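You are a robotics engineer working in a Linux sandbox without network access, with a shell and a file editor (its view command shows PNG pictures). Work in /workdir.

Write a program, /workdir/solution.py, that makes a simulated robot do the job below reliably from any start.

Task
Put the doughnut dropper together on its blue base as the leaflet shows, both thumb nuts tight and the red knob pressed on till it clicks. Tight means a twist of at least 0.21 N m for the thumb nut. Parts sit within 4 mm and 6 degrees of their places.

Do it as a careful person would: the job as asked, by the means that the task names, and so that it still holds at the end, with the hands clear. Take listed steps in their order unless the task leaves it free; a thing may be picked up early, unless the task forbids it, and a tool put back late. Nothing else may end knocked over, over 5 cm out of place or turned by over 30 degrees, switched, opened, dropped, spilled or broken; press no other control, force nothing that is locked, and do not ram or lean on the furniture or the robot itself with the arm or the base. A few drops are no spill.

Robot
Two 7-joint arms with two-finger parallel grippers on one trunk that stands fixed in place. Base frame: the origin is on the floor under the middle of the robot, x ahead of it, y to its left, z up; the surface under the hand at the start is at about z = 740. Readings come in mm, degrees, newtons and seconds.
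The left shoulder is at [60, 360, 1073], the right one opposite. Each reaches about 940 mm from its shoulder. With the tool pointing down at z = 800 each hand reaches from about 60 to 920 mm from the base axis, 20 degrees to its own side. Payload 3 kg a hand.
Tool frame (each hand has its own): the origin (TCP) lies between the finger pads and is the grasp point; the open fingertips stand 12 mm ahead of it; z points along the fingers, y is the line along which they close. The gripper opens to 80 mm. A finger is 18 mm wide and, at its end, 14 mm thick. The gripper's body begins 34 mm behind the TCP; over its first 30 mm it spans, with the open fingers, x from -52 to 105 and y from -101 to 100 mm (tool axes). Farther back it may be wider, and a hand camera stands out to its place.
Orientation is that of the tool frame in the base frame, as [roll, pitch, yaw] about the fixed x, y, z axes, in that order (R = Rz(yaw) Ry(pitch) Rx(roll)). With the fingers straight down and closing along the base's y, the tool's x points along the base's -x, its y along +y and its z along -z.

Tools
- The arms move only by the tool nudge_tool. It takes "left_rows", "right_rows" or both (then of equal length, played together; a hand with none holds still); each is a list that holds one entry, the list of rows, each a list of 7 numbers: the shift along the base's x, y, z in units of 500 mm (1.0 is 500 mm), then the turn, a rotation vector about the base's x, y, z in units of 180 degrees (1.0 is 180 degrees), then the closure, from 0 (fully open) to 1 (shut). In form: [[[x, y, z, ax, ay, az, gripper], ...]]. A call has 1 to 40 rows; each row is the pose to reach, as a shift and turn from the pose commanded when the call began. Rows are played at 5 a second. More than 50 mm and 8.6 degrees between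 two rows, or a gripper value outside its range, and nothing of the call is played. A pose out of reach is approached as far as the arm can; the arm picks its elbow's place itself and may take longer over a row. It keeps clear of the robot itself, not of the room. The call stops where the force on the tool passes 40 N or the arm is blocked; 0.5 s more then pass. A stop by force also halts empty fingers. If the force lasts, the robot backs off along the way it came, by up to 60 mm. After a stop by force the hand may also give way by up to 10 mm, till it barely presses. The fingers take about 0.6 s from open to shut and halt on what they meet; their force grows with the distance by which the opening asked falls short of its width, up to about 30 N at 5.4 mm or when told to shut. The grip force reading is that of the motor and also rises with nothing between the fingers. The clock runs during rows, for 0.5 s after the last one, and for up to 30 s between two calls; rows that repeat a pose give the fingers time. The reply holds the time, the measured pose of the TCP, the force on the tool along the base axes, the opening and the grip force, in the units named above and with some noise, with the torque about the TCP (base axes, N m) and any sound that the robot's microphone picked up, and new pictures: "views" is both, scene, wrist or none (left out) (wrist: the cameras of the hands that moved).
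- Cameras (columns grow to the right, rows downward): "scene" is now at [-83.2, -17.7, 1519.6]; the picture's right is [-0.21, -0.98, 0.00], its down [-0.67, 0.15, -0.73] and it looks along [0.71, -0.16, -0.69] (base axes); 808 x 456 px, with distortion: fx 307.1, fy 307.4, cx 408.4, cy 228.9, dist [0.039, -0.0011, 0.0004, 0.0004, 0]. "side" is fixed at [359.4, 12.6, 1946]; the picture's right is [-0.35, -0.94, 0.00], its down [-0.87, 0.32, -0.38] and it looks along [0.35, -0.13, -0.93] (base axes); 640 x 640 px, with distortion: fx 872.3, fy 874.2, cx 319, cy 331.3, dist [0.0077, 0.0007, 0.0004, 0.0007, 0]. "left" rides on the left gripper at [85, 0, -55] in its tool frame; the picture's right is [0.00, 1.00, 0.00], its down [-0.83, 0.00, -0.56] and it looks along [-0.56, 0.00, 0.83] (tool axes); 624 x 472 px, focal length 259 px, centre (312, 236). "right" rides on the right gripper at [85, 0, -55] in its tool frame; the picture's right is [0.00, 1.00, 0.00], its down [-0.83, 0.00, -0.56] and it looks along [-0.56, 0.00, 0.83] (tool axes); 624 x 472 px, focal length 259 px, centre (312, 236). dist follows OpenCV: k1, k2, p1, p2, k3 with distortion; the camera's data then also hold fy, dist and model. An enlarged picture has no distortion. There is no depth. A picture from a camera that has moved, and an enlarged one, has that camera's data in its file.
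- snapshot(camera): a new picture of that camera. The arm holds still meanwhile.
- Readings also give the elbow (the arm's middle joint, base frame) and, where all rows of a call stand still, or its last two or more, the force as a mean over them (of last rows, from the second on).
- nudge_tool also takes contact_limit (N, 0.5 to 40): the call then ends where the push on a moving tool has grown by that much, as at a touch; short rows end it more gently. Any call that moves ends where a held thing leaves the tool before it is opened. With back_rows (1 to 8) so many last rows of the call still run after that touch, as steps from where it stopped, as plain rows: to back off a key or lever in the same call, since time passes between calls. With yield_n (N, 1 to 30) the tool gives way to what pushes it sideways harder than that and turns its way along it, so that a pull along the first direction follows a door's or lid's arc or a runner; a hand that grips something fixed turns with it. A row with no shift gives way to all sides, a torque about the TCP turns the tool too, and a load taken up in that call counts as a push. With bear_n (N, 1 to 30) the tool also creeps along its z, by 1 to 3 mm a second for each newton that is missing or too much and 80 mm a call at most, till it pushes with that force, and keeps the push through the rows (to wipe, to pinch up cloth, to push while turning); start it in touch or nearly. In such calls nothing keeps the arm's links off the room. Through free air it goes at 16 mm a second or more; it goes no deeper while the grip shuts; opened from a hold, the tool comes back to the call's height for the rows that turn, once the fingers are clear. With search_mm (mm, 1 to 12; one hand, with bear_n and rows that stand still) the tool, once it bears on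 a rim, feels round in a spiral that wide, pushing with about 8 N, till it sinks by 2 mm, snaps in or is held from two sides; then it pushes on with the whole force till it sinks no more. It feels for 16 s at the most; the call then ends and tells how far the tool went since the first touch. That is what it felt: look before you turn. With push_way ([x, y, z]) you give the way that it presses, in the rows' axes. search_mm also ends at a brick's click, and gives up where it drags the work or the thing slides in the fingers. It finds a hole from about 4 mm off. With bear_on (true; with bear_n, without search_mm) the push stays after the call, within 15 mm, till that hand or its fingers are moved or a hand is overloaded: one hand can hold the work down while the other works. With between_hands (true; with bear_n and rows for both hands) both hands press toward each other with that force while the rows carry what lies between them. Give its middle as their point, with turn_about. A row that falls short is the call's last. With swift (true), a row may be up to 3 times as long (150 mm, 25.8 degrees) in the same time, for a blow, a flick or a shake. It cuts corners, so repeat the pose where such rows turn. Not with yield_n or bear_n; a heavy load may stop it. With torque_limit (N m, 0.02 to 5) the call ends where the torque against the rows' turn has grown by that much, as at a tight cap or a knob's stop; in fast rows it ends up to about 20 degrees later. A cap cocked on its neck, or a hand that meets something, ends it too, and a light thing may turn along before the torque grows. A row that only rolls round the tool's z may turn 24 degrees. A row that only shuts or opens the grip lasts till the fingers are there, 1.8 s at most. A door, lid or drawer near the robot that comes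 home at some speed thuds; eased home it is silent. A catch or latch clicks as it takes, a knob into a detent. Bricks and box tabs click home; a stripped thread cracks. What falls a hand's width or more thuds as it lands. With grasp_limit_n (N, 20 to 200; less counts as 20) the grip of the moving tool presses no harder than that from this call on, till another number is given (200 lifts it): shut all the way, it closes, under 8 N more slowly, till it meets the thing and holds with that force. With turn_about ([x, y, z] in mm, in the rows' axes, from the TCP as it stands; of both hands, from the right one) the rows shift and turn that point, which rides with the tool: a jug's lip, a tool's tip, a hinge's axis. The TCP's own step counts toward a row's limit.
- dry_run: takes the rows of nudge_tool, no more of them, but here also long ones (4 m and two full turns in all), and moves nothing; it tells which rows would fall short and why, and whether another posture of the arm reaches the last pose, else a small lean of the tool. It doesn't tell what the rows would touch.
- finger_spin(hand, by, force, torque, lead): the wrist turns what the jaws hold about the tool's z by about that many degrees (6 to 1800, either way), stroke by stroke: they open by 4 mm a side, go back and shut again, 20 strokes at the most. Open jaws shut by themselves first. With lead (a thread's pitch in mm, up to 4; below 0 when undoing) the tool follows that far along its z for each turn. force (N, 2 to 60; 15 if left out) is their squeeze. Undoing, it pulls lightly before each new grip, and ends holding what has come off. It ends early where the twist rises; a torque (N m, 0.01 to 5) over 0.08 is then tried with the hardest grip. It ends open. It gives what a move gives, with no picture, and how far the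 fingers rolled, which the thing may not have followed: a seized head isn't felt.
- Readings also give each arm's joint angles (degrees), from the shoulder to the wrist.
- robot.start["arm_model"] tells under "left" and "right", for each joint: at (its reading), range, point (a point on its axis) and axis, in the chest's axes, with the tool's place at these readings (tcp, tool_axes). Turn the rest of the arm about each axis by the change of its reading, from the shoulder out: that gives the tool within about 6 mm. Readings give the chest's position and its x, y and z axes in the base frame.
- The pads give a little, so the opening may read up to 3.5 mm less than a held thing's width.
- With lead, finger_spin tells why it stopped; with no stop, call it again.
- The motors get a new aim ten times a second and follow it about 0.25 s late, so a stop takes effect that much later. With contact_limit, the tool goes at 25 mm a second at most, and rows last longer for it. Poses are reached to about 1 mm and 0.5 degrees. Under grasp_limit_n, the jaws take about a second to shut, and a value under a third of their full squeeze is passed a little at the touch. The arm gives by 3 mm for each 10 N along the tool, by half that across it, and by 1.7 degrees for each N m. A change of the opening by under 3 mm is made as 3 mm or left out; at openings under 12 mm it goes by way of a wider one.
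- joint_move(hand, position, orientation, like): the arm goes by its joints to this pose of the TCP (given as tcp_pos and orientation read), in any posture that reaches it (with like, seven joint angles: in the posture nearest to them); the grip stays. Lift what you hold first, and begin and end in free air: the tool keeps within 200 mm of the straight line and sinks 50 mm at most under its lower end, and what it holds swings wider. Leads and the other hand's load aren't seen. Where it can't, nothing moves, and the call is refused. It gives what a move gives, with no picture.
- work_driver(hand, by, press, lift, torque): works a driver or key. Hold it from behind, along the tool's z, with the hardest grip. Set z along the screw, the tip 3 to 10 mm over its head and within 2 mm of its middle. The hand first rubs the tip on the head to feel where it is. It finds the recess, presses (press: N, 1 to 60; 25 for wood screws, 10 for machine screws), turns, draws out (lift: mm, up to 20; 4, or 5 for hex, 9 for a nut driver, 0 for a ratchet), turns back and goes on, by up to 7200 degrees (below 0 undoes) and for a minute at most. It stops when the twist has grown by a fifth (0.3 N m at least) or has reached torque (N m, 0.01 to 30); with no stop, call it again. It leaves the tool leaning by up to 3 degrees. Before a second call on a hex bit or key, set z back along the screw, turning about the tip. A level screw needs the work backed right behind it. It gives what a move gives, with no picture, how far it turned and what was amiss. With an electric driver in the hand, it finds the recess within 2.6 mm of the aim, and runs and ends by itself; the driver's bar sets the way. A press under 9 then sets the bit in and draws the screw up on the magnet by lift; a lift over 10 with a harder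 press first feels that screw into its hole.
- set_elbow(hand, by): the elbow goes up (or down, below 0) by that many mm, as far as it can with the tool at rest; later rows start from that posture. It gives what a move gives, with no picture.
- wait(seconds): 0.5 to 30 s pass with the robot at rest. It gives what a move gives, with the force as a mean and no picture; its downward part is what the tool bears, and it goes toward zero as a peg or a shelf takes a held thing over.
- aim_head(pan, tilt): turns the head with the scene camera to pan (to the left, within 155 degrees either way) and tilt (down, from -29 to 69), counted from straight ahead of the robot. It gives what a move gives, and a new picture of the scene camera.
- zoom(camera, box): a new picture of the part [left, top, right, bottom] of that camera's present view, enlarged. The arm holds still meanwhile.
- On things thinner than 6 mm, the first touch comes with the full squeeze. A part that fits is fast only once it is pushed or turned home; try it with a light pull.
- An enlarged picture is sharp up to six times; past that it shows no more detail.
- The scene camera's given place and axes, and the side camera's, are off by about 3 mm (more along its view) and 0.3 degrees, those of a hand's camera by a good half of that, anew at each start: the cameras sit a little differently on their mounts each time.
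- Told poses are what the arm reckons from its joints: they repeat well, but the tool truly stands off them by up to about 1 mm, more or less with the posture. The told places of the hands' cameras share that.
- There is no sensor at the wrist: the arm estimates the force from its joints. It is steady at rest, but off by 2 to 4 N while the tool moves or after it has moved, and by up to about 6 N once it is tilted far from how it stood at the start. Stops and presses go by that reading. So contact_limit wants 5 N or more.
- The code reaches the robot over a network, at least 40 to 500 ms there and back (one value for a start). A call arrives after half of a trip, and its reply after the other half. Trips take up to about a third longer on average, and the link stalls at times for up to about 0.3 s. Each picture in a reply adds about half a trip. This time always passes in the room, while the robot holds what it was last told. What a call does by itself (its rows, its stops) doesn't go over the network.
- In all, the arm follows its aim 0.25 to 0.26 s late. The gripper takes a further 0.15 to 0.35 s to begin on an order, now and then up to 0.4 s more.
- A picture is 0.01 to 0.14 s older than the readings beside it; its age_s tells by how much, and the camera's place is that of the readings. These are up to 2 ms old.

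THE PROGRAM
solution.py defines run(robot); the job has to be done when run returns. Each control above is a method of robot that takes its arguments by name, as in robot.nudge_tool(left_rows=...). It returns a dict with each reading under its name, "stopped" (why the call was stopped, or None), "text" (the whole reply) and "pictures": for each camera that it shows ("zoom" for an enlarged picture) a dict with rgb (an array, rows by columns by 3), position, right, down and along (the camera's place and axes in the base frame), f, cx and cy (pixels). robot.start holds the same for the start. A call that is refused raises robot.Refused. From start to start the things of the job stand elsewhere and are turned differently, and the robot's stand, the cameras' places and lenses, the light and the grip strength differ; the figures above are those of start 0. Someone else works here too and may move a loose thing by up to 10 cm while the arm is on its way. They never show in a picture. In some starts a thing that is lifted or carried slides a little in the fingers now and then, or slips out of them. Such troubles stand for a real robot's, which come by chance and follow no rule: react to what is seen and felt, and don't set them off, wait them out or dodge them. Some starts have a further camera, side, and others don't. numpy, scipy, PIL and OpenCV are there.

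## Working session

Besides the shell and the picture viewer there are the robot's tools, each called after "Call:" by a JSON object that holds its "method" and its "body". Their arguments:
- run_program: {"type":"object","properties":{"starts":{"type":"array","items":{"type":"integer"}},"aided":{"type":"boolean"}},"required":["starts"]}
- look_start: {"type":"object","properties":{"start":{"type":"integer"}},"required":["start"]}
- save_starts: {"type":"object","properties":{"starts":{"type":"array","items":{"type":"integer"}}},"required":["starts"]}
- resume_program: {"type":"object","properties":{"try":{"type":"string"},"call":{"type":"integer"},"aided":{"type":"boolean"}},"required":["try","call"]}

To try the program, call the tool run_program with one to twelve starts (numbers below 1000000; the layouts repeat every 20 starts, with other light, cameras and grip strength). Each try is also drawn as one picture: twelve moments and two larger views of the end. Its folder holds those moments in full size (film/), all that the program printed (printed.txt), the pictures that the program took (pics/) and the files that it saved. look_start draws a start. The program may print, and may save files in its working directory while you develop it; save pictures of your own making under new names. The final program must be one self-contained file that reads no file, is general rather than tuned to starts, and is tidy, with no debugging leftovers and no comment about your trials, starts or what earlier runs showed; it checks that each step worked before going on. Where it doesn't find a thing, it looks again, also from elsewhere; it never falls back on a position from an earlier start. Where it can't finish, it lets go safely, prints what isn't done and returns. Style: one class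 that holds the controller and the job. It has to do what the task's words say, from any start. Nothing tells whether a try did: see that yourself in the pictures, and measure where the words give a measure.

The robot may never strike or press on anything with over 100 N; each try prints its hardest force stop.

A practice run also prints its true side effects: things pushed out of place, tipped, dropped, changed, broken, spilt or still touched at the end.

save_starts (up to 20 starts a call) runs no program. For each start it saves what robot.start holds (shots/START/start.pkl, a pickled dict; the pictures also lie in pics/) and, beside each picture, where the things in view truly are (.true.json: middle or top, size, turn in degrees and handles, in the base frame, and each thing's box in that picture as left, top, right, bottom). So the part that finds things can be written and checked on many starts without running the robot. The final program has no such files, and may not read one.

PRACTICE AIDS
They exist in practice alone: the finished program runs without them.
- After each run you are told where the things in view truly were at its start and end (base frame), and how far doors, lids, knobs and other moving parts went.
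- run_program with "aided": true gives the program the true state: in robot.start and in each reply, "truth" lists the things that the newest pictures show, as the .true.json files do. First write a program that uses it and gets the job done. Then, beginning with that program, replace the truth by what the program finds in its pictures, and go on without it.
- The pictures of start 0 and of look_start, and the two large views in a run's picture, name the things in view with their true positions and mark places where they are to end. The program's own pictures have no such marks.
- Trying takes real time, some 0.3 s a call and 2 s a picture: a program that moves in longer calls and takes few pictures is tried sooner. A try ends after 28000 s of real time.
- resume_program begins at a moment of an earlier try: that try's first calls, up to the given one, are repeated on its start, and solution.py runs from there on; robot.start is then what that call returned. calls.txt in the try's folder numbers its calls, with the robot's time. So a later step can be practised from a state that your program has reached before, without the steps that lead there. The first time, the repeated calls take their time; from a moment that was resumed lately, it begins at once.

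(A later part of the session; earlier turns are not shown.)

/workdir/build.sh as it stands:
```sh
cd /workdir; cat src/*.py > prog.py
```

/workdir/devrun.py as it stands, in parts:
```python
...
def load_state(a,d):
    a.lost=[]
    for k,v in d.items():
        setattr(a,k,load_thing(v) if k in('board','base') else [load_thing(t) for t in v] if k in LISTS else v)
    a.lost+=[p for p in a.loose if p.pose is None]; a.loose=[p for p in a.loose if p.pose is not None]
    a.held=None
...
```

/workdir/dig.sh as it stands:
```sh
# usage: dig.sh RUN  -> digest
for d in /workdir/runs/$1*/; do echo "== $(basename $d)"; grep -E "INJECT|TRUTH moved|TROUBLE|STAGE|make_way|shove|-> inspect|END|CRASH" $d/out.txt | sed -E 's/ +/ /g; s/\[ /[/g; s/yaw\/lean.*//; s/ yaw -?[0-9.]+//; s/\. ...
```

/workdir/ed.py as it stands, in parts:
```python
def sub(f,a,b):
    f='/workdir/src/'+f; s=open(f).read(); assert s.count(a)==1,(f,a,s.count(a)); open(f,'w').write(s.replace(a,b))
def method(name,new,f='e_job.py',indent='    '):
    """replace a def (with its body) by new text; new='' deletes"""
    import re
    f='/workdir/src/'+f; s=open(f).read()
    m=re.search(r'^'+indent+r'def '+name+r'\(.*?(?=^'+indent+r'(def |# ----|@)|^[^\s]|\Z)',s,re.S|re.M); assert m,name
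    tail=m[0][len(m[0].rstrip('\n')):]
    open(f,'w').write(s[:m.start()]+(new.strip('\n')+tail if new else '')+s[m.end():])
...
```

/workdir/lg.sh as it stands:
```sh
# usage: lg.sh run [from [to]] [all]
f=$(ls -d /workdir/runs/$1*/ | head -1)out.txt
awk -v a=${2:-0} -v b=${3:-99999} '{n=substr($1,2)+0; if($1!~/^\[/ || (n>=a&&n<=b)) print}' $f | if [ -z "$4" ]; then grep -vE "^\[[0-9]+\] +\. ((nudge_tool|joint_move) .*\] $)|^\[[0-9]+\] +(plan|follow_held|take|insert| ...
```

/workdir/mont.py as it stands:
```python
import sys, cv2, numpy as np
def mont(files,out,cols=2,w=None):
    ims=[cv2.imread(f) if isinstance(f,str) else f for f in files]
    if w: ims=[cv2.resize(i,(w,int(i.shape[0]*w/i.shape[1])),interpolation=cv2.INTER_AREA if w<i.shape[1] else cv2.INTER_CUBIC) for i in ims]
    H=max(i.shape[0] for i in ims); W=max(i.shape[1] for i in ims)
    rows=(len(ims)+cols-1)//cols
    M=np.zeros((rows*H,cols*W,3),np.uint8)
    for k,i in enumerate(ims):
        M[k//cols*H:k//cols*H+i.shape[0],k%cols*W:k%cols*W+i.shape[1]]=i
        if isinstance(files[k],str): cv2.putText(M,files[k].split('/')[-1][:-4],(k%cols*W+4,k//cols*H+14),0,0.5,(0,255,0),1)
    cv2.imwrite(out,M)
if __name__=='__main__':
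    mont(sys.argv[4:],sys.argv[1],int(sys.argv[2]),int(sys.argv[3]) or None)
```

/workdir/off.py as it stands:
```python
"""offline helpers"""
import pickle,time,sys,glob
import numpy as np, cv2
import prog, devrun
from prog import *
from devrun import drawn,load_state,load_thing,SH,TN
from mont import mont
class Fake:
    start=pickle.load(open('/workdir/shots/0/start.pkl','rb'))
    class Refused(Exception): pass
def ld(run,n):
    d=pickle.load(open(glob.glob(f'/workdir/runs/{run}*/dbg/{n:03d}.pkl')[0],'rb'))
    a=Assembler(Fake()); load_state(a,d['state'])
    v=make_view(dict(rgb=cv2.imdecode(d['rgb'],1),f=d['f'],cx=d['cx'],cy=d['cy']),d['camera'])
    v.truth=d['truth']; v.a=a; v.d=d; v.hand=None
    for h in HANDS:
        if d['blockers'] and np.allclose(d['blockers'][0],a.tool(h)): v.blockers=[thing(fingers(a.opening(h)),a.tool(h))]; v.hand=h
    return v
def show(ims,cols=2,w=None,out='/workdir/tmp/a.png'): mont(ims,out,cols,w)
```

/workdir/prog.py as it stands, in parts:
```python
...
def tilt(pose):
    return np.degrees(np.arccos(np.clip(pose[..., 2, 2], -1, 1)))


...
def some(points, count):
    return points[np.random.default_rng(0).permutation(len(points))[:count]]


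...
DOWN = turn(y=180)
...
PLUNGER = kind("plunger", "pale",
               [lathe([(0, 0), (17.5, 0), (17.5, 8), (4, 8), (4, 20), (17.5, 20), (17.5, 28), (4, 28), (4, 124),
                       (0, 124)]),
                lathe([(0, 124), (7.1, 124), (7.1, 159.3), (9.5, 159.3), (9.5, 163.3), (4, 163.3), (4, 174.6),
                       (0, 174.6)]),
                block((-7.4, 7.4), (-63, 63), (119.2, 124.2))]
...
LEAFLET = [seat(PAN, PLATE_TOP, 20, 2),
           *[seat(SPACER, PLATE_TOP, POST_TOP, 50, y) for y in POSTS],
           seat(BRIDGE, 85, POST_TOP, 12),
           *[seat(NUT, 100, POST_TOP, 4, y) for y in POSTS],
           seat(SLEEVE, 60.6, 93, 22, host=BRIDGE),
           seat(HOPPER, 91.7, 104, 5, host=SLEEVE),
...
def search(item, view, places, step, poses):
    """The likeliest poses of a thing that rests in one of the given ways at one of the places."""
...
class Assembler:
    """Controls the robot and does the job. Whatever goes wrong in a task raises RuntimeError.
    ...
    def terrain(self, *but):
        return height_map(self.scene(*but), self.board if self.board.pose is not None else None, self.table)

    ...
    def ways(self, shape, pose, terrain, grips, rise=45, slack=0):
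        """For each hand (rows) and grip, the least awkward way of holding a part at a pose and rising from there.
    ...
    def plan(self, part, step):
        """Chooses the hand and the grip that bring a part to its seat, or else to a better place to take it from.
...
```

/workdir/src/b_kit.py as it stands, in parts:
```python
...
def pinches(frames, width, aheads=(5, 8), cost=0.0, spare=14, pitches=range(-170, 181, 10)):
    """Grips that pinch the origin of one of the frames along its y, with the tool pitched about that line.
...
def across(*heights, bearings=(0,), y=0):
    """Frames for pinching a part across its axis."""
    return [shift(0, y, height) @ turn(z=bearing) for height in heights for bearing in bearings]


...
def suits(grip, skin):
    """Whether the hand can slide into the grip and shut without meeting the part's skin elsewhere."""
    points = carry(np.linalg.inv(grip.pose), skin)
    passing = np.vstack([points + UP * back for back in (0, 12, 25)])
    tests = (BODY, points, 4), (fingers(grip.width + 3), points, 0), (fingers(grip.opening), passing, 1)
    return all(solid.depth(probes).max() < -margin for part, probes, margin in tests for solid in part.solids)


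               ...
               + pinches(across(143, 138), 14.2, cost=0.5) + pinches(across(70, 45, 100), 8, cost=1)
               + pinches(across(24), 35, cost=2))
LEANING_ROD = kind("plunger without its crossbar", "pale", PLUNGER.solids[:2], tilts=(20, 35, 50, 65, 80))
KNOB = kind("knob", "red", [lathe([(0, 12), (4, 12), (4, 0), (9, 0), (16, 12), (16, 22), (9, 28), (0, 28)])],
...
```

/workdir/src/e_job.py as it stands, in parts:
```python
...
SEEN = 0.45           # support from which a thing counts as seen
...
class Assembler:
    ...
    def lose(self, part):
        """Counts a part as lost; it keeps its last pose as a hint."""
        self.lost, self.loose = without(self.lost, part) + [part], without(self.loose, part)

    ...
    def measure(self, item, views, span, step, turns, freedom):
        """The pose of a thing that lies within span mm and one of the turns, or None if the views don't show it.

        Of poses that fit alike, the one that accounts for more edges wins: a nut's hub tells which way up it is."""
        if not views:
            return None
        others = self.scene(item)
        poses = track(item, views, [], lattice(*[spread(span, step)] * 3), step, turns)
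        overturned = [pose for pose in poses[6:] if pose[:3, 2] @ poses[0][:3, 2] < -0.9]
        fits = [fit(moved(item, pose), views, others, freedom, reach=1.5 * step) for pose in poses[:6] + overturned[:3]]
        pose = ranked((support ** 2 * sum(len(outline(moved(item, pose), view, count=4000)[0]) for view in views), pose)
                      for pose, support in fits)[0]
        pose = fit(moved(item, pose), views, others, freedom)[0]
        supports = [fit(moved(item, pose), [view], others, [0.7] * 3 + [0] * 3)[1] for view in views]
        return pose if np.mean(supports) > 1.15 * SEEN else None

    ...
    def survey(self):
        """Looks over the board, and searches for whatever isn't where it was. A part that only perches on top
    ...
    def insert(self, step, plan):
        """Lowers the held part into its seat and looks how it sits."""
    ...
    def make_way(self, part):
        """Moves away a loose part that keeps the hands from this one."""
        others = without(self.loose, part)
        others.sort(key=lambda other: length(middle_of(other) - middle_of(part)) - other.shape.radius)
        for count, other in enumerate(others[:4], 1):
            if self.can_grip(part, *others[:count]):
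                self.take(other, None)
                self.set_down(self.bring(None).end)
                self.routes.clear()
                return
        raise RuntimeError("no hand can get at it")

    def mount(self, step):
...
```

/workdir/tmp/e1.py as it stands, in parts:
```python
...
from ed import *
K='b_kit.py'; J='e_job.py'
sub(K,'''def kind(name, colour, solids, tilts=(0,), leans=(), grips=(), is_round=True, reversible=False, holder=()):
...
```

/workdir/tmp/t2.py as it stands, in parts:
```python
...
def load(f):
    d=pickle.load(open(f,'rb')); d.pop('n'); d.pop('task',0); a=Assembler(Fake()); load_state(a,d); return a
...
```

```bash
cd /workdir; bash lg.sh 038_start123 40 77 | cut -c1-170 | grep -v "\[72, 76\]" | head -50; python -c "
from mont import mont
import cv2
mont([cv2.imread('runs/038_start123/dbg/%03d.jpg'%n) for n in (50,67,72,76)],'tmp/a.png',2,700)
"
```

```text
[43] fit drip pan [43] sup 0.92 [718.2 155.7 807.4] tilt 1.6 d [-0.4 0.3 -0.4] err [1.2 -0.3 0.4] ttilt 2
[43] -> right final cost 0.92 w lift 0 yaw/lean (90, 18) (61, 18) [678.1 155. 817.5] [737.2 -114.5 789.7]
[43] INJECT drop {'step': 0, 'at': 110}
[45] TROUBLE it slipped out of the fingers
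[45] free_hands (real 182s)
[49] survey (real 194s)
[50] fit base [50] sup 0.89 [775. -134. 810.4] tilt 0.0 d [2.1 -0.1 0.5] err [3. -1. 3.4] ttilt 0
[50] fit bridge plate [50] sup 0.97 [720. -390.8 771.1] tilt 0.0 d [-0.2 0. 0. ] err [1. -1.8 1.1] ttilt 0
[50] fit plunger [50] sup 0.85 [841.2 -460.1 840.5] tilt 0.0 d [1.6 -0.5 0.1] err [3.2 -3.1 1.5] ttilt 0
[50] fit batter hopper [50] sup 0.9 [846.5 123.3 796.6] tilt 0.0 d [-0.2 -0. 0.1] err [3.5 0.3 1.6] ttilt 0
[50] fit spacer tube [50] sup 0.98 [763. 21.4 787.9] tilt 0.0 d [0. 0. -0.] err [3. -0.6 0.9] ttilt 0
[50] fit spacer tube [50] sup 0.98 [823.2 22.5 787.9] tilt 0.0 d [-0.1 0. -0. ] err [3.2 -0.5 0.9] ttilt 0
[50] fit forming sleeve [50] sup 0.89 [813.5 -304.6 774.6] tilt 0.0 d [-0.1 0. -0. ] err [3.5 -2.6 0.6] ttilt 0
[50] fit knob [50] sup 0.8 [813.9 -385. 766.9] tilt 0.0 d [0.1 -0. -0. ] err [1.9 -3. 0.9] ttilt 0
[50] fit thumb nut [50] sup 0.33 [693.3 63.2 760.8] tilt 0.0 d [-3.7 -2.6 -0.1] err [-0.7 -2.8 0.8] ttilt 0
[50] fit thumb nut [50] sup 0.94 [697.8 5.5 760.9] tilt 0.0 d [-0.1 -0.1 -0. ] err [2.8 -0.5 0.9] ttilt 0
[50] inspect drip pan (real 197s)
[57] fit drip pan [53, 57] sup 0.21 [683. 44.5 768.4] tilt 69.9 d [0.7 0.8 -1. ] err [-15. -29.5 -11.6] ttilt 0
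[57] fit drip pan [53, 57] sup 0.39 [675.4 20.4 775.8] tilt 102.5 d [0.6 -0.9 -1. ] err [-22.6 -53.6 -4.2] ttilt 0
[57] fit drip pan [53, 57] sup 0.21 [678.6 32.3 788.2] tilt 109.2 d [0. -0.3 0.2] err [-19.4 -41.7 8.2] ttilt 0
[57] fit drip pan [53, 57] sup 0.2 [694.7 41.1 776.9] tilt 127.2 d [1.2 1.1 0. ] err [-3.3 -32.9 -3.1] ttilt 0
[57] fit drip pan [53, 57] sup 0.18 [694.5 41.7 776.1] tilt 127.0 d [1. 1.7 -0.8] err [-3.5 -32.3 -3.9] ttilt 0
[57] fit drip pan [53, 57] sup 0.28 [672.1 21.8 790.7] tilt 76.7 d [1. 0.4 -1.1] err [-25.9 -52.2 10.7] ttilt 0
[57] fit drip pan [53, 57] sup 0.29 [682.2 45.8 771.1] tilt 112.5 d [-0.1 2.1 -2. ] err [-15.8 -28.2 -8.9] ttilt 0
[57] fit drip pan [53, 57] sup 0.3 [679.6 5.1 767.4] tilt 101.5 d [1. -1.4 1.7] err [-18.4 -68.9 -12.6] ttilt 0
[57] fit drip pan [53, 57] sup 0.26 [682. 3.3 769.8] tilt 105.8 d [-0.3 0.5 0.4] err [-16. -70.7 -10.2] ttilt 0
[57] fit drip pan [53, 57] sup 0.38 [675.7 19.3 775.2] tilt 102.5 d [0.3 -1.2 -0.7] err [-22.3 -54.7 -4.8] ttilt 0
[57] fit drip pan [53] sup 0.58 [675.7 19.2 775.1] tilt 102.5 d [0. -0.1 -0. ] err [-22.3 -54.8 -4.9] ttilt 0
[57] fit drip pan [57] sup 0.2 [675.6 19.2 775.2] tilt 102.5 d [-0.1 -0.1 0. ] err [-22.4 -54.8 -4.8] ttilt 0
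[57] -> inspect False
[60] fit drip pan [60] sup 0.68 [693.5 73.1 764.8] tilt 180.0 d [7.5 51.7 -68.6] err [-4.5 -0.9 -15.2] ttilt 0
[60] inspect drip pan (real 289s)
[67] fit drip pan [63, 67] sup 0.89 [698.8 73. 780.8] tilt 0.2 d [1.5 -0.1 1.2] err [0.8 -1. 0.8] ttilt 0
[67] fit drip pan [63, 67] sup 0.88 [698.8 73. 780.9] tilt 0.2 d [1.5 -0.1 1.2] err [0.8 -1. 0.9] ttilt 0
[67] fit drip pan [63, 67] sup 0.89 [698.8 73. 780.9] tilt 0.2 d [1.5 -0.1 1.2] err [0.8 -1. 0.9] ttilt 0
[67] fit drip pan [63, 67] sup 0.89 [698.8 73. 780.9] tilt 0.2 d [1.5 -0.1 1.2] err [0.8 -1. 0.9] ttilt 0
[67] fit drip pan [63, 67] sup 0.89 [698.8 73. 780.9] tilt 0.2 d [1.5 -0.1 1.2] err [0.8 -1. 0.9] ttilt 0
[67] fit drip pan [63, 67] sup 0.88 [698.8 73. 780.9] tilt 0.2 d [1.5 -0.1 1.2] err [0.8 -1. 0.9] ttilt 0
[67] fit drip pan [63, 67] sup 0.33 [700.7 75.9 789.4] tilt 164.1 d [-0.3 -1. 2.3] err [2.7 1.9 9.4] ttilt 0
[67] fit drip pan [63, 67] sup 0.33 [699.5 73.3 756.2] tilt 179.2 d [-1.5 0.1 2.7] err [1.5 -0.7 -23.8] ttilt 0
[67] fit drip pan [63, 67] sup 0.31 [696. 68.3 788.2] tilt 156.1 d [-1.2 -1.1 1.1] err [-2. -5.7 8.2] ttilt 0
[67] fit drip pan [63, 67] sup 0.89 [698.8 73. 780.9] tilt 0.1 d [0. 0. 0.] err [0.8 -1. 0.9] ttilt 0
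[67] fit drip pan [63] sup 0.88 [699.1 73.4 780.4] tilt 0.1 d [0.3 0.4 -0.5] err [1.1 -0.6 0.4] ttilt 0
[67] fit drip pan [67] sup 0.9 [699.1 72.8 780.4] tilt 0.1 d [0.3 -0.2 -0.5] err [1.1 -1.2 0.4] ttilt 0
[67] -> inspect True
[67] inspect thumb nut (real 345s)
[76] fit thumb nut [72] sup 0.23 [675.9 50.1 749.9] tilt 109.0 d [0. 0.1 0. ] err [-18.1 -15.9 -10.1] ttilt 0
[76] fit thumb nut [76] sup 0.91 [675.8 50. 749.9] tilt 109.0 d [-0. -0.1 0. ] err [-18.2 -16. -10.1] ttilt 0
[76] -> inspect True
[76] mount drip pan (real 454s)
```

View /workdir/tmp/a.png

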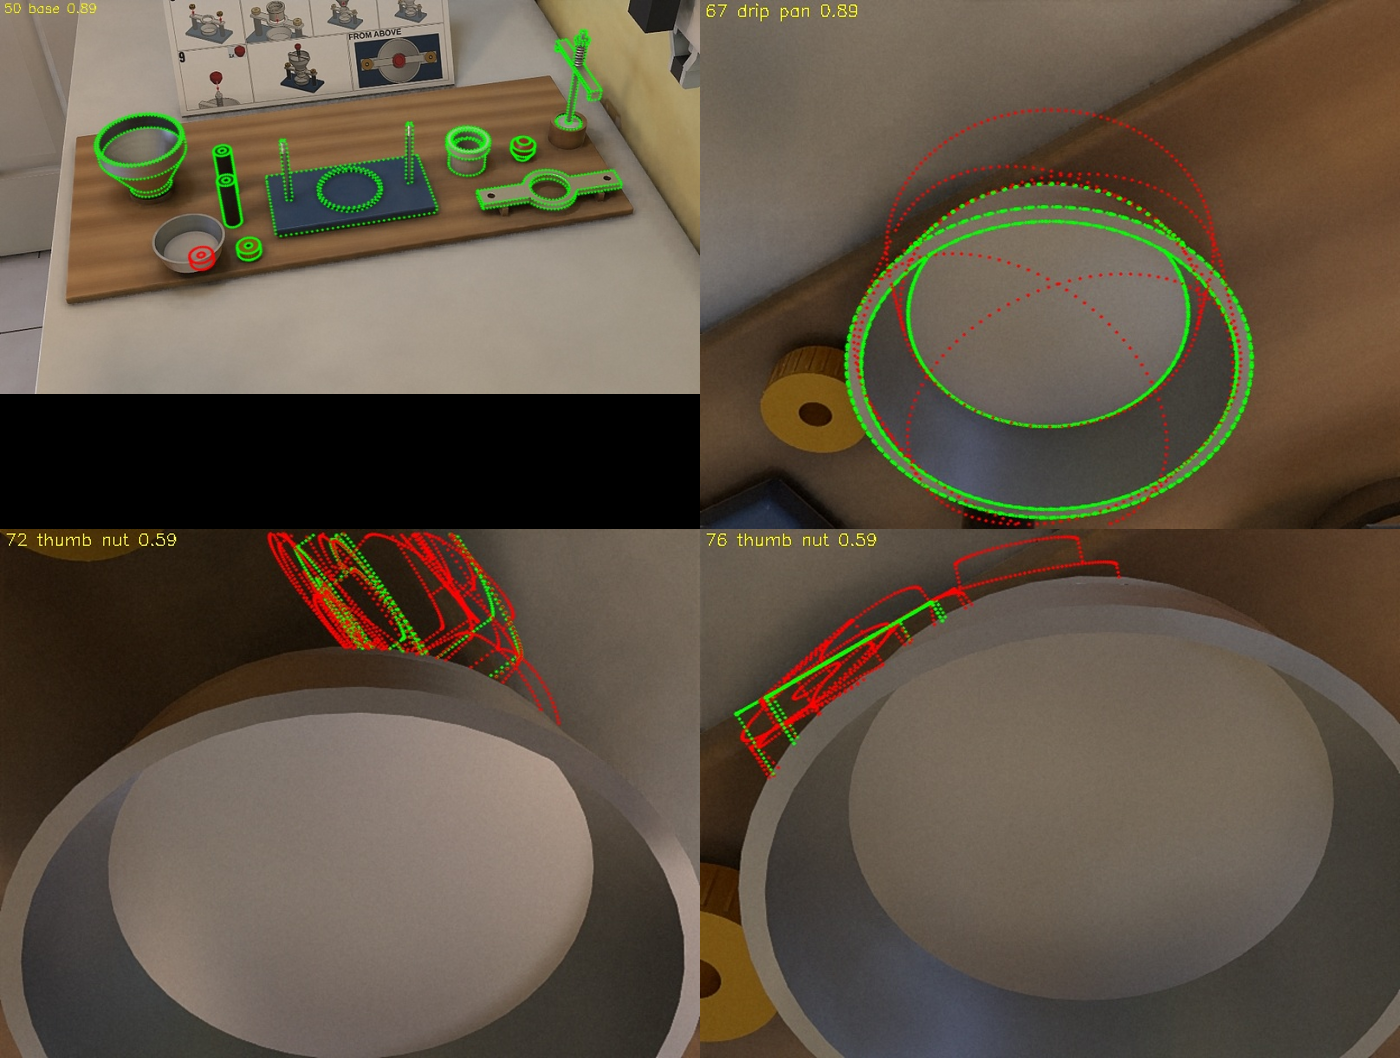

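```bash
cd /workdir; cat > tmp/insp.py <<'E'
import glob,re,numpy as np
rows=[]
for f in sorted(glob.glob('/workdir/runs/0[23]*/out.txt')):
    L=open(f).read().split('\n')
    for i,l in enumerate(L):
        if '-> inspect' in l:
            ok='True' in l
            fs=[x for x in L[i-2:i] if re.search(r' fit .* \[\d+\] sup',x)]
            if not fs: continue
            s=[float(re.search(r'sup ([\d.]+)',x)[1]) for x in fs]
            e=re.search(r'err \[([^\]]*)\]',fs[-1]); e=np.linalg.norm([float(v) for v in e[1].split()]) if e else -1
            rows.append((min(s),np.mean(s),ok,round(e),f.split('/')[-2],re.search(r'fit (.*?) \[',fs[-1])[1],l.split()[0]))
T=[r for r in rows if r[2]]
print(len(T),len(rows))
for r in sorted(T)[:16]: print(r)
print('rejected, highest')
for r in sorted([r for r in rows if not r[2]],key=lambda r:-r[1])[:10]: print(r)
E
python tmp/insp.py
```

```text
179 496
(0.23, np.float64(0.5700000000000001), True, 26, '038_start123', 'thumb nut', '[76]')
(0.44, np.float64(0.645), True, 6, '029_start116', 'spacer tube', '[75]')
(0.49, np.float64(0.575), True, 2, '025_start105', 'plunger', '[376]')
(0.53, np.float64(0.595), True, 2, '029_start108', 'plunger', '[376]')
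(0.53, np.float64(0.6950000000000001), True, 0, '038_start122', 'spacer tube', '[117]')
(0.56, np.float64(0.565), True, 1, '038_start118', 'knob', '[443]')
(0.56, np.float64(0.6000000000000001), True, 1, '037_start312', 'plunger', '[102]')
(0.57, np.float64(0.595), True, 1, '029_start108', 'knob', '[460]')
(0.58, np.float64(0.6), True, 0, '031_start116', 'plunger', '[364]')
(0.61, np.float64(0.645), True, 1, '038_start123', 'plunger', '[395]')
(0.62, np.float64(0.6950000000000001), True, 0, '029_start108', 'plunger', '[319]')
(0.63, np.float64(0.76), True, 0, '038_start126', 'spacer tube', '[180]')
(0.64, np.float64(0.71), True, 2, '025_start100', 'plunger', '[461]')
(0.65, np.float64(0.655), True, 2, '025_start106', 'plunger', '[282]')
(0.65, np.float64(0.66), True, 2, '029_start114', 'plunger', '[312]')
(0.65, np.float64(0.6799999999999999), True, 1, '038_start124', 'plunger', '[377]')
rejected, highest
(0.53, np.float64(0.53), False, 409, '029_start116', 'plunger', '[411]')
(0.53, np.float64(0.53), False, 409, '029_start116', 'plunger', '[974]')
(0.52, np.float64(0.52), False, 409, '029_start116', 'plunger', '[518]')
(0.37, np.float64(0.515), False, 1, '038_start122', 'bridge plate', '[171]')
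(0.47, np.float64(0.51), False, 12, '029_start109', 'plunger', '[494]')
(0.51, np.float64(0.51), False, 408, '029_start116', 'plunger', '[631]')
(0.4, np.float64(0.505), False, 1, '029_start112', 'bridge plate', '[205]')
(0.5, np.float64(0.5), False, 409, '029_start116', 'plunger', '[743]')
(0.5, np.float64(0.5), False, 408, '029_start116', 'plunger', '[856]')
(0.5, np.float64(0.5), False, 397, '029_start116', 'plunger', '[1090]')
```

```bash
cd /workdir; cat > tmp/e2.py <<'E'
import sys; sys.path.insert(0,'/workdir')
from ed import *
J='e_job.py'
sub(J,"return pose if np.mean(supports) > 1.15 * SEEN else None","return pose if np.mean(supports) > 1.15 * SEEN and min(supports) > 0.7 * SEEN else None")
sub(J,'''                self.routes.clear()
                return
        raise RuntimeError("no hand can get at it")''','''                self.routes.clear()
                return
        self.lose(part)
        raise RuntimeError("no hand can get at it")''')
E
python tmp/e2.py; bash build.sh; cat > solution.py <<'E'
import sys; sys.path.insert(0,'/workdir')
import devrun
def run(robot):
    devrun.run(robot,resume='/workdir/runs/038_start126/dbg/state524.st',action=lambda a,log:(a.survey(),a.run()),omit=['tighten'])
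E
cat runs/026*/printed.txt runs/033*/printed.txt | sort | uniq -c | sort -rn
```

```text
     22 The dropper is put together.
      4 Trouble in the task to fit the thumb nut: it slipped out of the fingers.
      3 Trouble in the task to fit the plunger: it slipped out of the fingers.
      3 Trouble in the task to fit the bridge plate: it slipped out of the fingers.
      2 Trouble in the task to fit the spacer tube: it slipped out of the fingers.
      2 Trouble in the task to fit the forming sleeve: the fingers didn't close on it as they should.
      2 Trouble in the task to fit the forming sleeve: it slipped out of the fingers.
      1 Trouble in the task to fit the thumb nut: it isn't where it was.
      1 Trouble in the task to fit the drip pan: the fingers didn't close on it as they should.
      1 Trouble in the task to fit the drip pan: it isn't where it was.
      1 Trouble in the task to fit the drip pan: it doesn't seem to sit right.
      1 Trouble in the task to fit the batter hopper: it slipped out of the fingers.
      1 Trouble in the task to find the parts: the hand doesn't see the base where the head did.
```

Call:
{"method": "resume_program", "body": {"try": "runs/038_start126", "call": 524, "aided": true}}

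```text
start 126: the program ran to its end; ended at 1850 s after 126 calls; force stops 0; side effects: none; picture: runs/039_start126/film.png
truly, at the start (base frame, mm): dropper base middle [757.0, -121.0, 807.0], turned -90.0 degrees; drip pan middle [704.0, 169.0, 764.0], turned -90.0 degrees; bridge plate middle [701.0, -376.0, 770.0], turned -90.0 degrees; forming sleeve middle [793.0, -290.0, 774.0], turned -90.0 degrees; batter hopper middle [830.0, 135.0, 795.0], turned -90.0 degrees; dropper plunger middle [819.0, -445.0, 839.0], turned 0.0 degrees; spacer tube middle [745.0, 34.0, 787.0], turned -90.0 degrees; spacer tube middle [805.0, 35.0, 787.0], turned -90.0 degrees; plunger knob middle [794.0, -370.0, 766.0], turned -180.0 degrees; thumb nut middle [680.0, 79.0, 760.0], turned -180.0 degrees; thumb nut middle [681.0, 19.0, 760.0], turned -180.0 degrees
truly, at the end (base frame, mm): dropper base middle [756.0, -121.0, 807.0], turned -90.0 degrees; drip pan middle [757.0, -122.0, 779.0], turned -169.0 degrees; bridge plate middle [757.0, -121.0, 841.0], turned -90.0 degrees; forming sleeve middle [757.0, -121.0, 834.0], turned -51.0 degrees; batter hopper middle [757.0, -121.0, 887.0], turned -64.0 degrees; dropper plunger middle [684.0, -78.0, 806.0], turned -5.0 degrees; spacer tube middle [757.0, -201.0, 802.0], turned -120.0 degrees; spacer tube middle [756.0, -40.0, 802.0], turned -7.0 degrees; plunger knob middle [794.0, -370.0, 766.0], turned -180.0 degrees; thumb nut middle [756.0, -41.0, 860.0], turned -179.0 degrees; thumb nut middle [757.0, -201.0, 860.0], turned 124.0 degrees
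Trouble in the task to fit the plunger: no hand can get at it.
Trouble in the task to fit the plunger: no hand can get at it.
Trouble in the task to fit the plunger: no hand can get at it.
Trouble in the task to fit the plunger: no hand can get at it.
Trouble in the task to fit the plunger: no hand can get at it.
Trouble in the task to fit the plunger: no hand can get at it.
Trouble in the task to fit the plunger: no hand can get at it.
Trouble in the task to fit the plunger: no hand can get at it.
Not done: fit the plunger, fit the knob, press the knob home, set the plunger straight, clear the hands
```

```bash
cd /workdir; bash lg.sh 039_start126 524 562 | cut -c1-150 | grep -v "fit plunger \[[0-9]*, " | head -30; ls runs/039_start126/dbg/*.st; python -c "
from mont import mont
import cv2,glob
fs=sorted(glob.glob('runs/039_start126/dbg/*.jpg'))
print([f[-7:-4] for f in fs][:14])
mont([cv2.imread(f) for f in fs[3:9]],'tmp/a.png',3,520)
"
```

```text
[524] survey (real 0s)
[525] fit base [525] sup 0.81 [758.1 -120.8 808.9] tilt 0.0 d [1.5 -0.6 0.1] err [2.1 0.2 1.9] ttilt 0
[525] fit knob [525] sup 0.71 [792. -371.6 765.9] tilt 0.0 d [0.3 -0. -0. ] err [-2. -1.6 -0.1] ttilt 0
[525] fit batter hopper [525] sup 0.9 [758.6 -121.7 887.1] tilt 0.1 d [1.4 0.4 0. ] err [1.6 -0.7 0.1] ttilt 0
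[525] inspect plunger (real 2s)
[531] fit plunger [528] sup 0.24 [642.7 -98.3 812.3] tilt 13.4 d [0.1 0.1 0.1] err [-41.3 -20.3 6.3] ttilt 51
[531] fit plunger [531] sup 0.25 [642.5 -98.2 812.3] tilt 13.4 d [-0.2 0.1 0.1] err [-41.5 -20.2 6.3] ttilt 51
[531] -> inspect False
[535] fit plunger [535] sup 0.36 [677.6 -87.4 766.3] tilt 93.0 d [56.1 36. -234.7] err [-6.4 -9.4 -39.7] ttilt 51
[535] inspect plunger (real 61s)
[543] fit plunger [538] sup 0.25 [680.3 -96.7 774.1] tilt 109.9 d [-0.1 0. -0.1] err [-3.7 -18.7 -31.9] ttilt 51
[543] fit plunger [543] sup 0.3 [680.5 -96.7 774.3] tilt 109.9 d [0. -0. 0.1] err [-3.5 -18.7 -31.7] ttilt 51
[543] -> inspect False
[543] fit plunger without its crossbar [535] sup 0.48 [673.3 -75.3 821.5] tilt 50.0 d [51.8 48.1 -179.5] 
[543] inspect plunger (real 123s)
[551] fit plunger [546] sup 0.58 [684.9 -77.4 806.5] tilt 51.2 d [0.2 0.1 -0.1] err [0.9 0.6 0.5] ttilt 51
[551] fit plunger [551] sup 0.56 [684.7 -77.7 806.4] tilt 51.2 d [-0. -0.2 -0.2] err [0.7 0.3 0.4] ttilt 51
[551] -> inspect True
[551] mount plunger (real 240s)
[551] make_way plunger (real 240s)
[551] TROUBLE no hand can get at it
[551] free_hands (real 240s)
[556] survey (real 295s)
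[557] fit base [557] sup 0.81 [758. -120.8 809. ] tilt 0.0 d [1.4 -0.6 0.1] err [2. 0.2 2. ] ttilt 0
[557] fit knob [557] sup 0.75 [792. -371.6 765.9] tilt 0.0 d [0.2 -0. -0. ] err [-2. -1.6 -0.1] ttilt 0
[557] fit batter hopper [557] sup 0.9 [758.6 -121.7 887.1] tilt 0.1 d [1.5 0.4 0. ] err [1.6 -0.7 0.1] ttilt 0
[557] inspect plunger (real 296s)
runs/039_start126/dbg/state524.st
runs/039_start126/dbg/state551.st
runs/039_start126/dbg/state556.st
runs/039_start126/dbg/state565.st
runs/039_start126/dbg/state570.st
runs/039_start126/dbg/state577.st
runs/039_start126/dbg/state582.st
runs/039_start126/dbg/state591.st
runs/039_start126/dbg/state596.st
runs/039_start126/dbg/state605.st
runs/039_start126/dbg/state610.st
runs/039_start126/dbg/state617.st
runs/039_start126/dbg/state622.st
runs/039_start126/dbg/state631.st
runs/039_start126/dbg/state636.st
runs/039_start126/dbg/state645.st
['525', '528', '531', '535', '538', '543', '546', '551', '557', '560', '565', '571', '574', '577']
```

View /workdir/tmp/a.png

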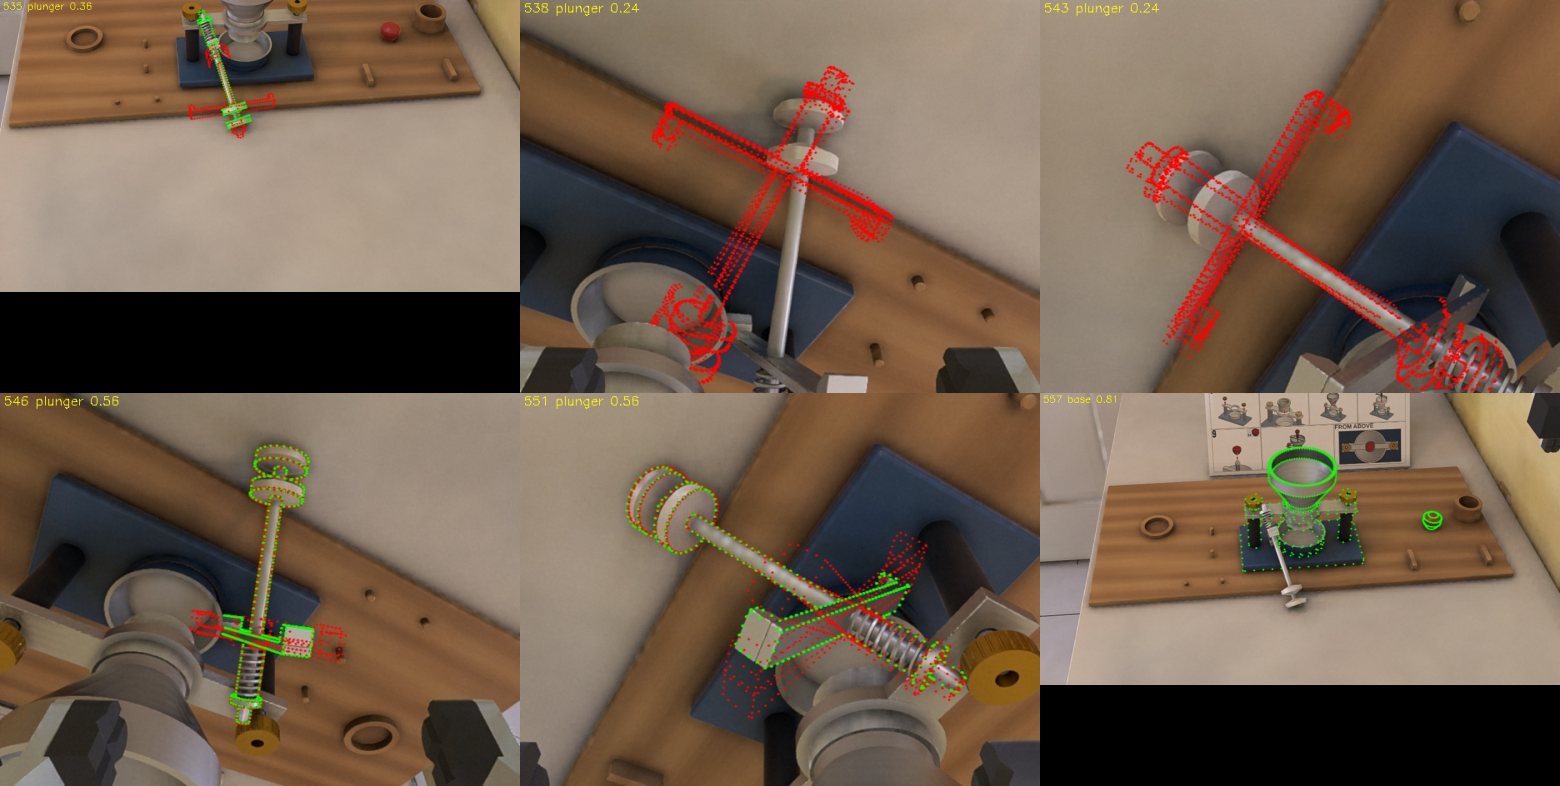

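```bash
cd /workdir; cat > tmp/t7.py <<'E'
import sys; sys.path.insert(0,'/workdir')
from off import *
np.set_printoptions(precision=1,suppress=True,linewidth=200)
d=pickle.load(open('runs/039_start126/dbg/state551.st','rb')); d.pop('n'); d.pop('task')
a=Assembler(Fake()); load_state(a,d)
part=[p for p in a.loose if p.shape is PLUNGER][0]; print(part.pose); print(len(PLUNGER.grips))
skin=some(PLUNGER.skin,2000)
base=list(PLUNGER.grips)
sets={'rod45':pinches(across(45,bearings=(45,90,135)),8,cost=2),
 'rod70':pinches(across(70,bearings=(45,90,135)),8,cost=2),
 'piston':pinches(across(24,bearings=(45,90,135)),35,cost=2),
 'bar':pinches(across(121.7,bearings=(90,),y=48)+across(121.7,bearings=(270,),y=48),14.8,cost=2),
 'hook':pinches(across(117,bearings=(90,270),y=60),14.8,cost=2)}
for k,g in sets.items():
    g=[x for x in g if suits(x,skin)]
    w=a.ways(PLUNGER,part.pose,a.terrain(part),g)
    print(k,len(g),(w.costs<np.inf).sum(1),w.costs.min())
    PLUNGER.grips=base+g; a.routes.clear(); t=time.time()
    try:
        r=a.plan(part,LEAFLET[8]); t0,t1=r.start@r.grip.pose,r.end@r.grip.pose
        print('  ',r.hand,r.final,round(r.cost,1),tilt(r.end),'tool tilt',tilt(t0@DOWN),tilt(t1@DOWN),t0[:3,3],t1[:3,3],r.lift,round(time.time()-t))
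    except RuntimeError as e: print('  ',e,round(time.time()-t))
E
python tmp/t7.py
```

```text
[[  -0.2   -0.7    0.7  620.6]
 [   1.     0.1    0.3 -100. ]
 [  -0.2    0.7    0.6  751.9]
 [   0.     0.     0.     1. ]]
434
rod45 51 [4 6] 2.5502961578462937
   no hand can bring it on from where it is 14
rod70 46 [0 3] 4.435680532141619
   no hand can bring it on from where it is 15
piston 133 [0 4] 3.412870358679525
   no hand can bring it on from where it is 14
bar 62 [10 10] 1.7162003757925284
   right False 12.7 0.0 tool tilt 23.207441704036196 69.99999999999999 [676.5 -65.3 868.8] [491.7 -22.3 863.3] 0.0 16
hook 67 [16 16] 1.0220337207052763
   right False 10.6 0.0 tool tilt 15.646830772988162 59.99999999999997 [666.  -65.7 875.1] [528.9   4.7 859.4] 0.0 17
```

```bash
cd /workdir; cat > tmp/e3.py <<'E'
import sys; sys.path.insert(0,'/workdir')
from ed import *
sub('b_kit.py','''               + pinches(across(24), 35, cost=2))''','''               + pinches(across(24), 35, cost=2)
               + pinches(across(121.7, bearings=(90, 270), y=48) + across(117, bearings=(90, 270), y=60), 14.8, cost=3))''')
E
python tmp/e3.py; bash build.sh; awk 'length>120' prog.py
```

```text
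(no output)
```

Call:
{"method": "resume_program", "body": {"try": "runs/038_start126", "call": 524, "aided": true}}

```text
start 126: the program ran to its end; ended at 1697 s after 148 calls; force stops 0; side effects: none; picture: runs/040_start126/film.png
truly, at the start (base frame, mm): dropper base middle [757.0, -121.0, 807.0], turned -90.0 degrees; drip pan middle [704.0, 169.0, 764.0], turned -90.0 degrees; bridge plate middle [701.0, -376.0, 770.0], turned -90.0 degrees; forming sleeve middle [793.0, -290.0, 774.0], turned -90.0 degrees; batter hopper middle [830.0, 135.0, 795.0], turned -90.0 degrees; dropper plunger middle [819.0, -445.0, 839.0], turned 0.0 degrees; spacer tube middle [745.0, 34.0, 787.0], turned -90.0 degrees; spacer tube middle [805.0, 35.0, 787.0], turned -90.0 degrees; plunger knob middle [794.0, -370.0, 766.0], turned -180.0 degrees; thumb nut middle [680.0, 79.0, 760.0], turned -180.0 degrees; thumb nut middle [681.0, 19.0, 760.0], turned -180.0 degrees
truly, at the end (base frame, mm): dropper base middle [756.0, -121.0, 807.0], turned -90.0 degrees; drip pan middle [757.0, -122.0, 779.0], turned -169.0 degrees; bridge plate middle [757.0, -120.0, 841.0], turned -90.0 degrees; forming sleeve middle [757.0, -121.0, 834.0], turned -51.0 degrees; batter hopper middle [757.0, -121.0, 887.0], turned -64.0 degrees; dropper plunger middle [757.0, -120.0, 898.0], turned -90.0 degrees; spacer tube middle [757.0, -201.0, 802.0], turned -120.0 degrees; spacer tube middle [756.0, -40.0, 802.0], turned -7.0 degrees; plunger knob middle [757.0, -120.0, 989.0], turned -164.0 degrees; thumb nut middle [756.0, -41.0, 860.0], turned -179.0 degrees; thumb nut middle [757.0, -201.0, 860.0], turned 124.0 degrees
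The dropper is put together.
```

```bash
cd /workdir; bash dig.sh 040_start126; bash lg.sh 040_start126 551 620 | grep -E "held change|TRUTH|->|TOUCH" | cut -c1-170 | head -30; cp -r src tmp/src_v40
```

```text
== 040_start126
[533] -> inspect False
[555] -> inspect True
[555] -> right STAGE tilt 0 cost 11.97 w 14.8 lift 0 
[577] -> right STAGE tilt 0 cost 6.86 w lift 0 
[591] -> inspect True
[672] END real 443
[555] -> inspect True
[555] -> right STAGE tilt 0 cost 11.97 w 14.8 lift 0 yaw/lean (-171, 16) (90, 60) [666.2 -65.7 874.5] [528.9 4.7 859.4]
[560] -> right STAGE tilt 0 cost 11.97 w 14.8 lift 0 yaw/lean (-171, 16) (90, 60) [666.2 -65.7 874.5] [528.9 4.7 859.4]
[577] -> held change [2.3 -0.4 2.3] [0.5 1.5 -0.4]
[577] -> right STAGE tilt 0 cost 6.86 w lift 0 yaw/lean (-171, 15) (89, 58) [646.1 -46. 923.9] [529.4 4.8 860.2]
[581] -> held change [-3.3 -0.8 -4. ] [0.1 -2. 0.3]
[591] -> inspect True
[591] -> right final cost 0.06 w 19 lift 0 yaw/lean (30, 0) (30, 0) [527.9 -60.3 901.4] [757.2 -122.1 972.5]
[593] -> right final cost 0.06 w 19 lift 0 yaw/lean (29, 0) (30, 0) [527.9 -60.4 901.7] [757.2 -122.1 972.5]
[601] -> right final cost 0.03 w lift 0 yaw/lean (28, 1) (30, 1) [527.5 -59.8 946. ] [757.4 -122. 971.6]
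[614] -> right final cost 0.02 w 32 lift 0 yaw/lean (15, 0) (30, 0) [791.8 -371.6 770.9] [757.4 -120.9 993.4]
[618] -> right final cost 0.02 w 32 lift 0 yaw/lean (15, 0) (30, 0) [793.8 -369.9 770.9] [757.4 -120.9 993.4]
```

View /workdir/runs/040_start126/film.png

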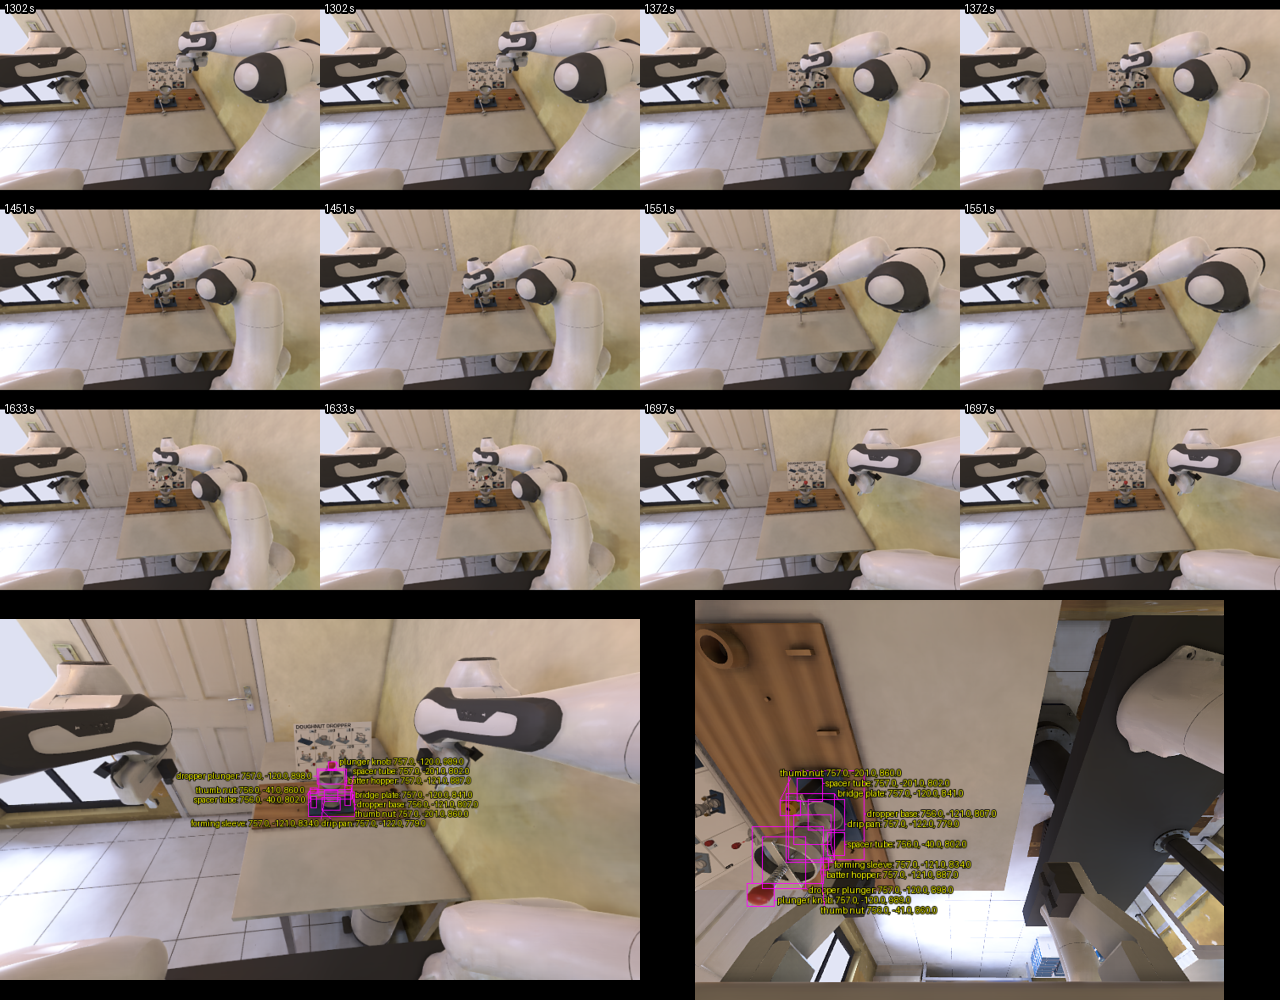

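```bash
cd /workdir; bash build.sh; cp prog.py solution.py; python -c "import ast;ast.parse(open('solution.py').read())"; python -m pyflakes solution.py 2>/dev/null; head -30 solution.py
```

```text
"""Puts the doughnut dropper together on its blue base, as the leaflet shows.

Every part has a small solid model. Its outline is matched against the pictures, first by a search
and then by a fit, on the board as well as between the fingers. Grips and paths are chosen against
a height map of what has been seen. Lengths are in mm, angles in degrees, poses are 4 x 4 matrices.
"""
import re
from contextlib import suppress
from functools import cache, partial
from types import SimpleNamespace as Record

import cv2
import numpy as np
from scipy.spatial.transform import Rotation


# ---------------------------------------------------------------------------------------- poses

def shift(x=0.0, y=0.0, z=0.0):
    pose = np.eye(4)
    pose[:3, 3] = x, y, z
    return pose


def turn(x=0.0, y=0.0, z=0.0):
    """The turn by a rotation vector."""
    pose = np.eye(4)
    pose[:3, :3] = Rotation.from_rotvec([x, y, z], degrees=True).as_matrix()
    return pose
```

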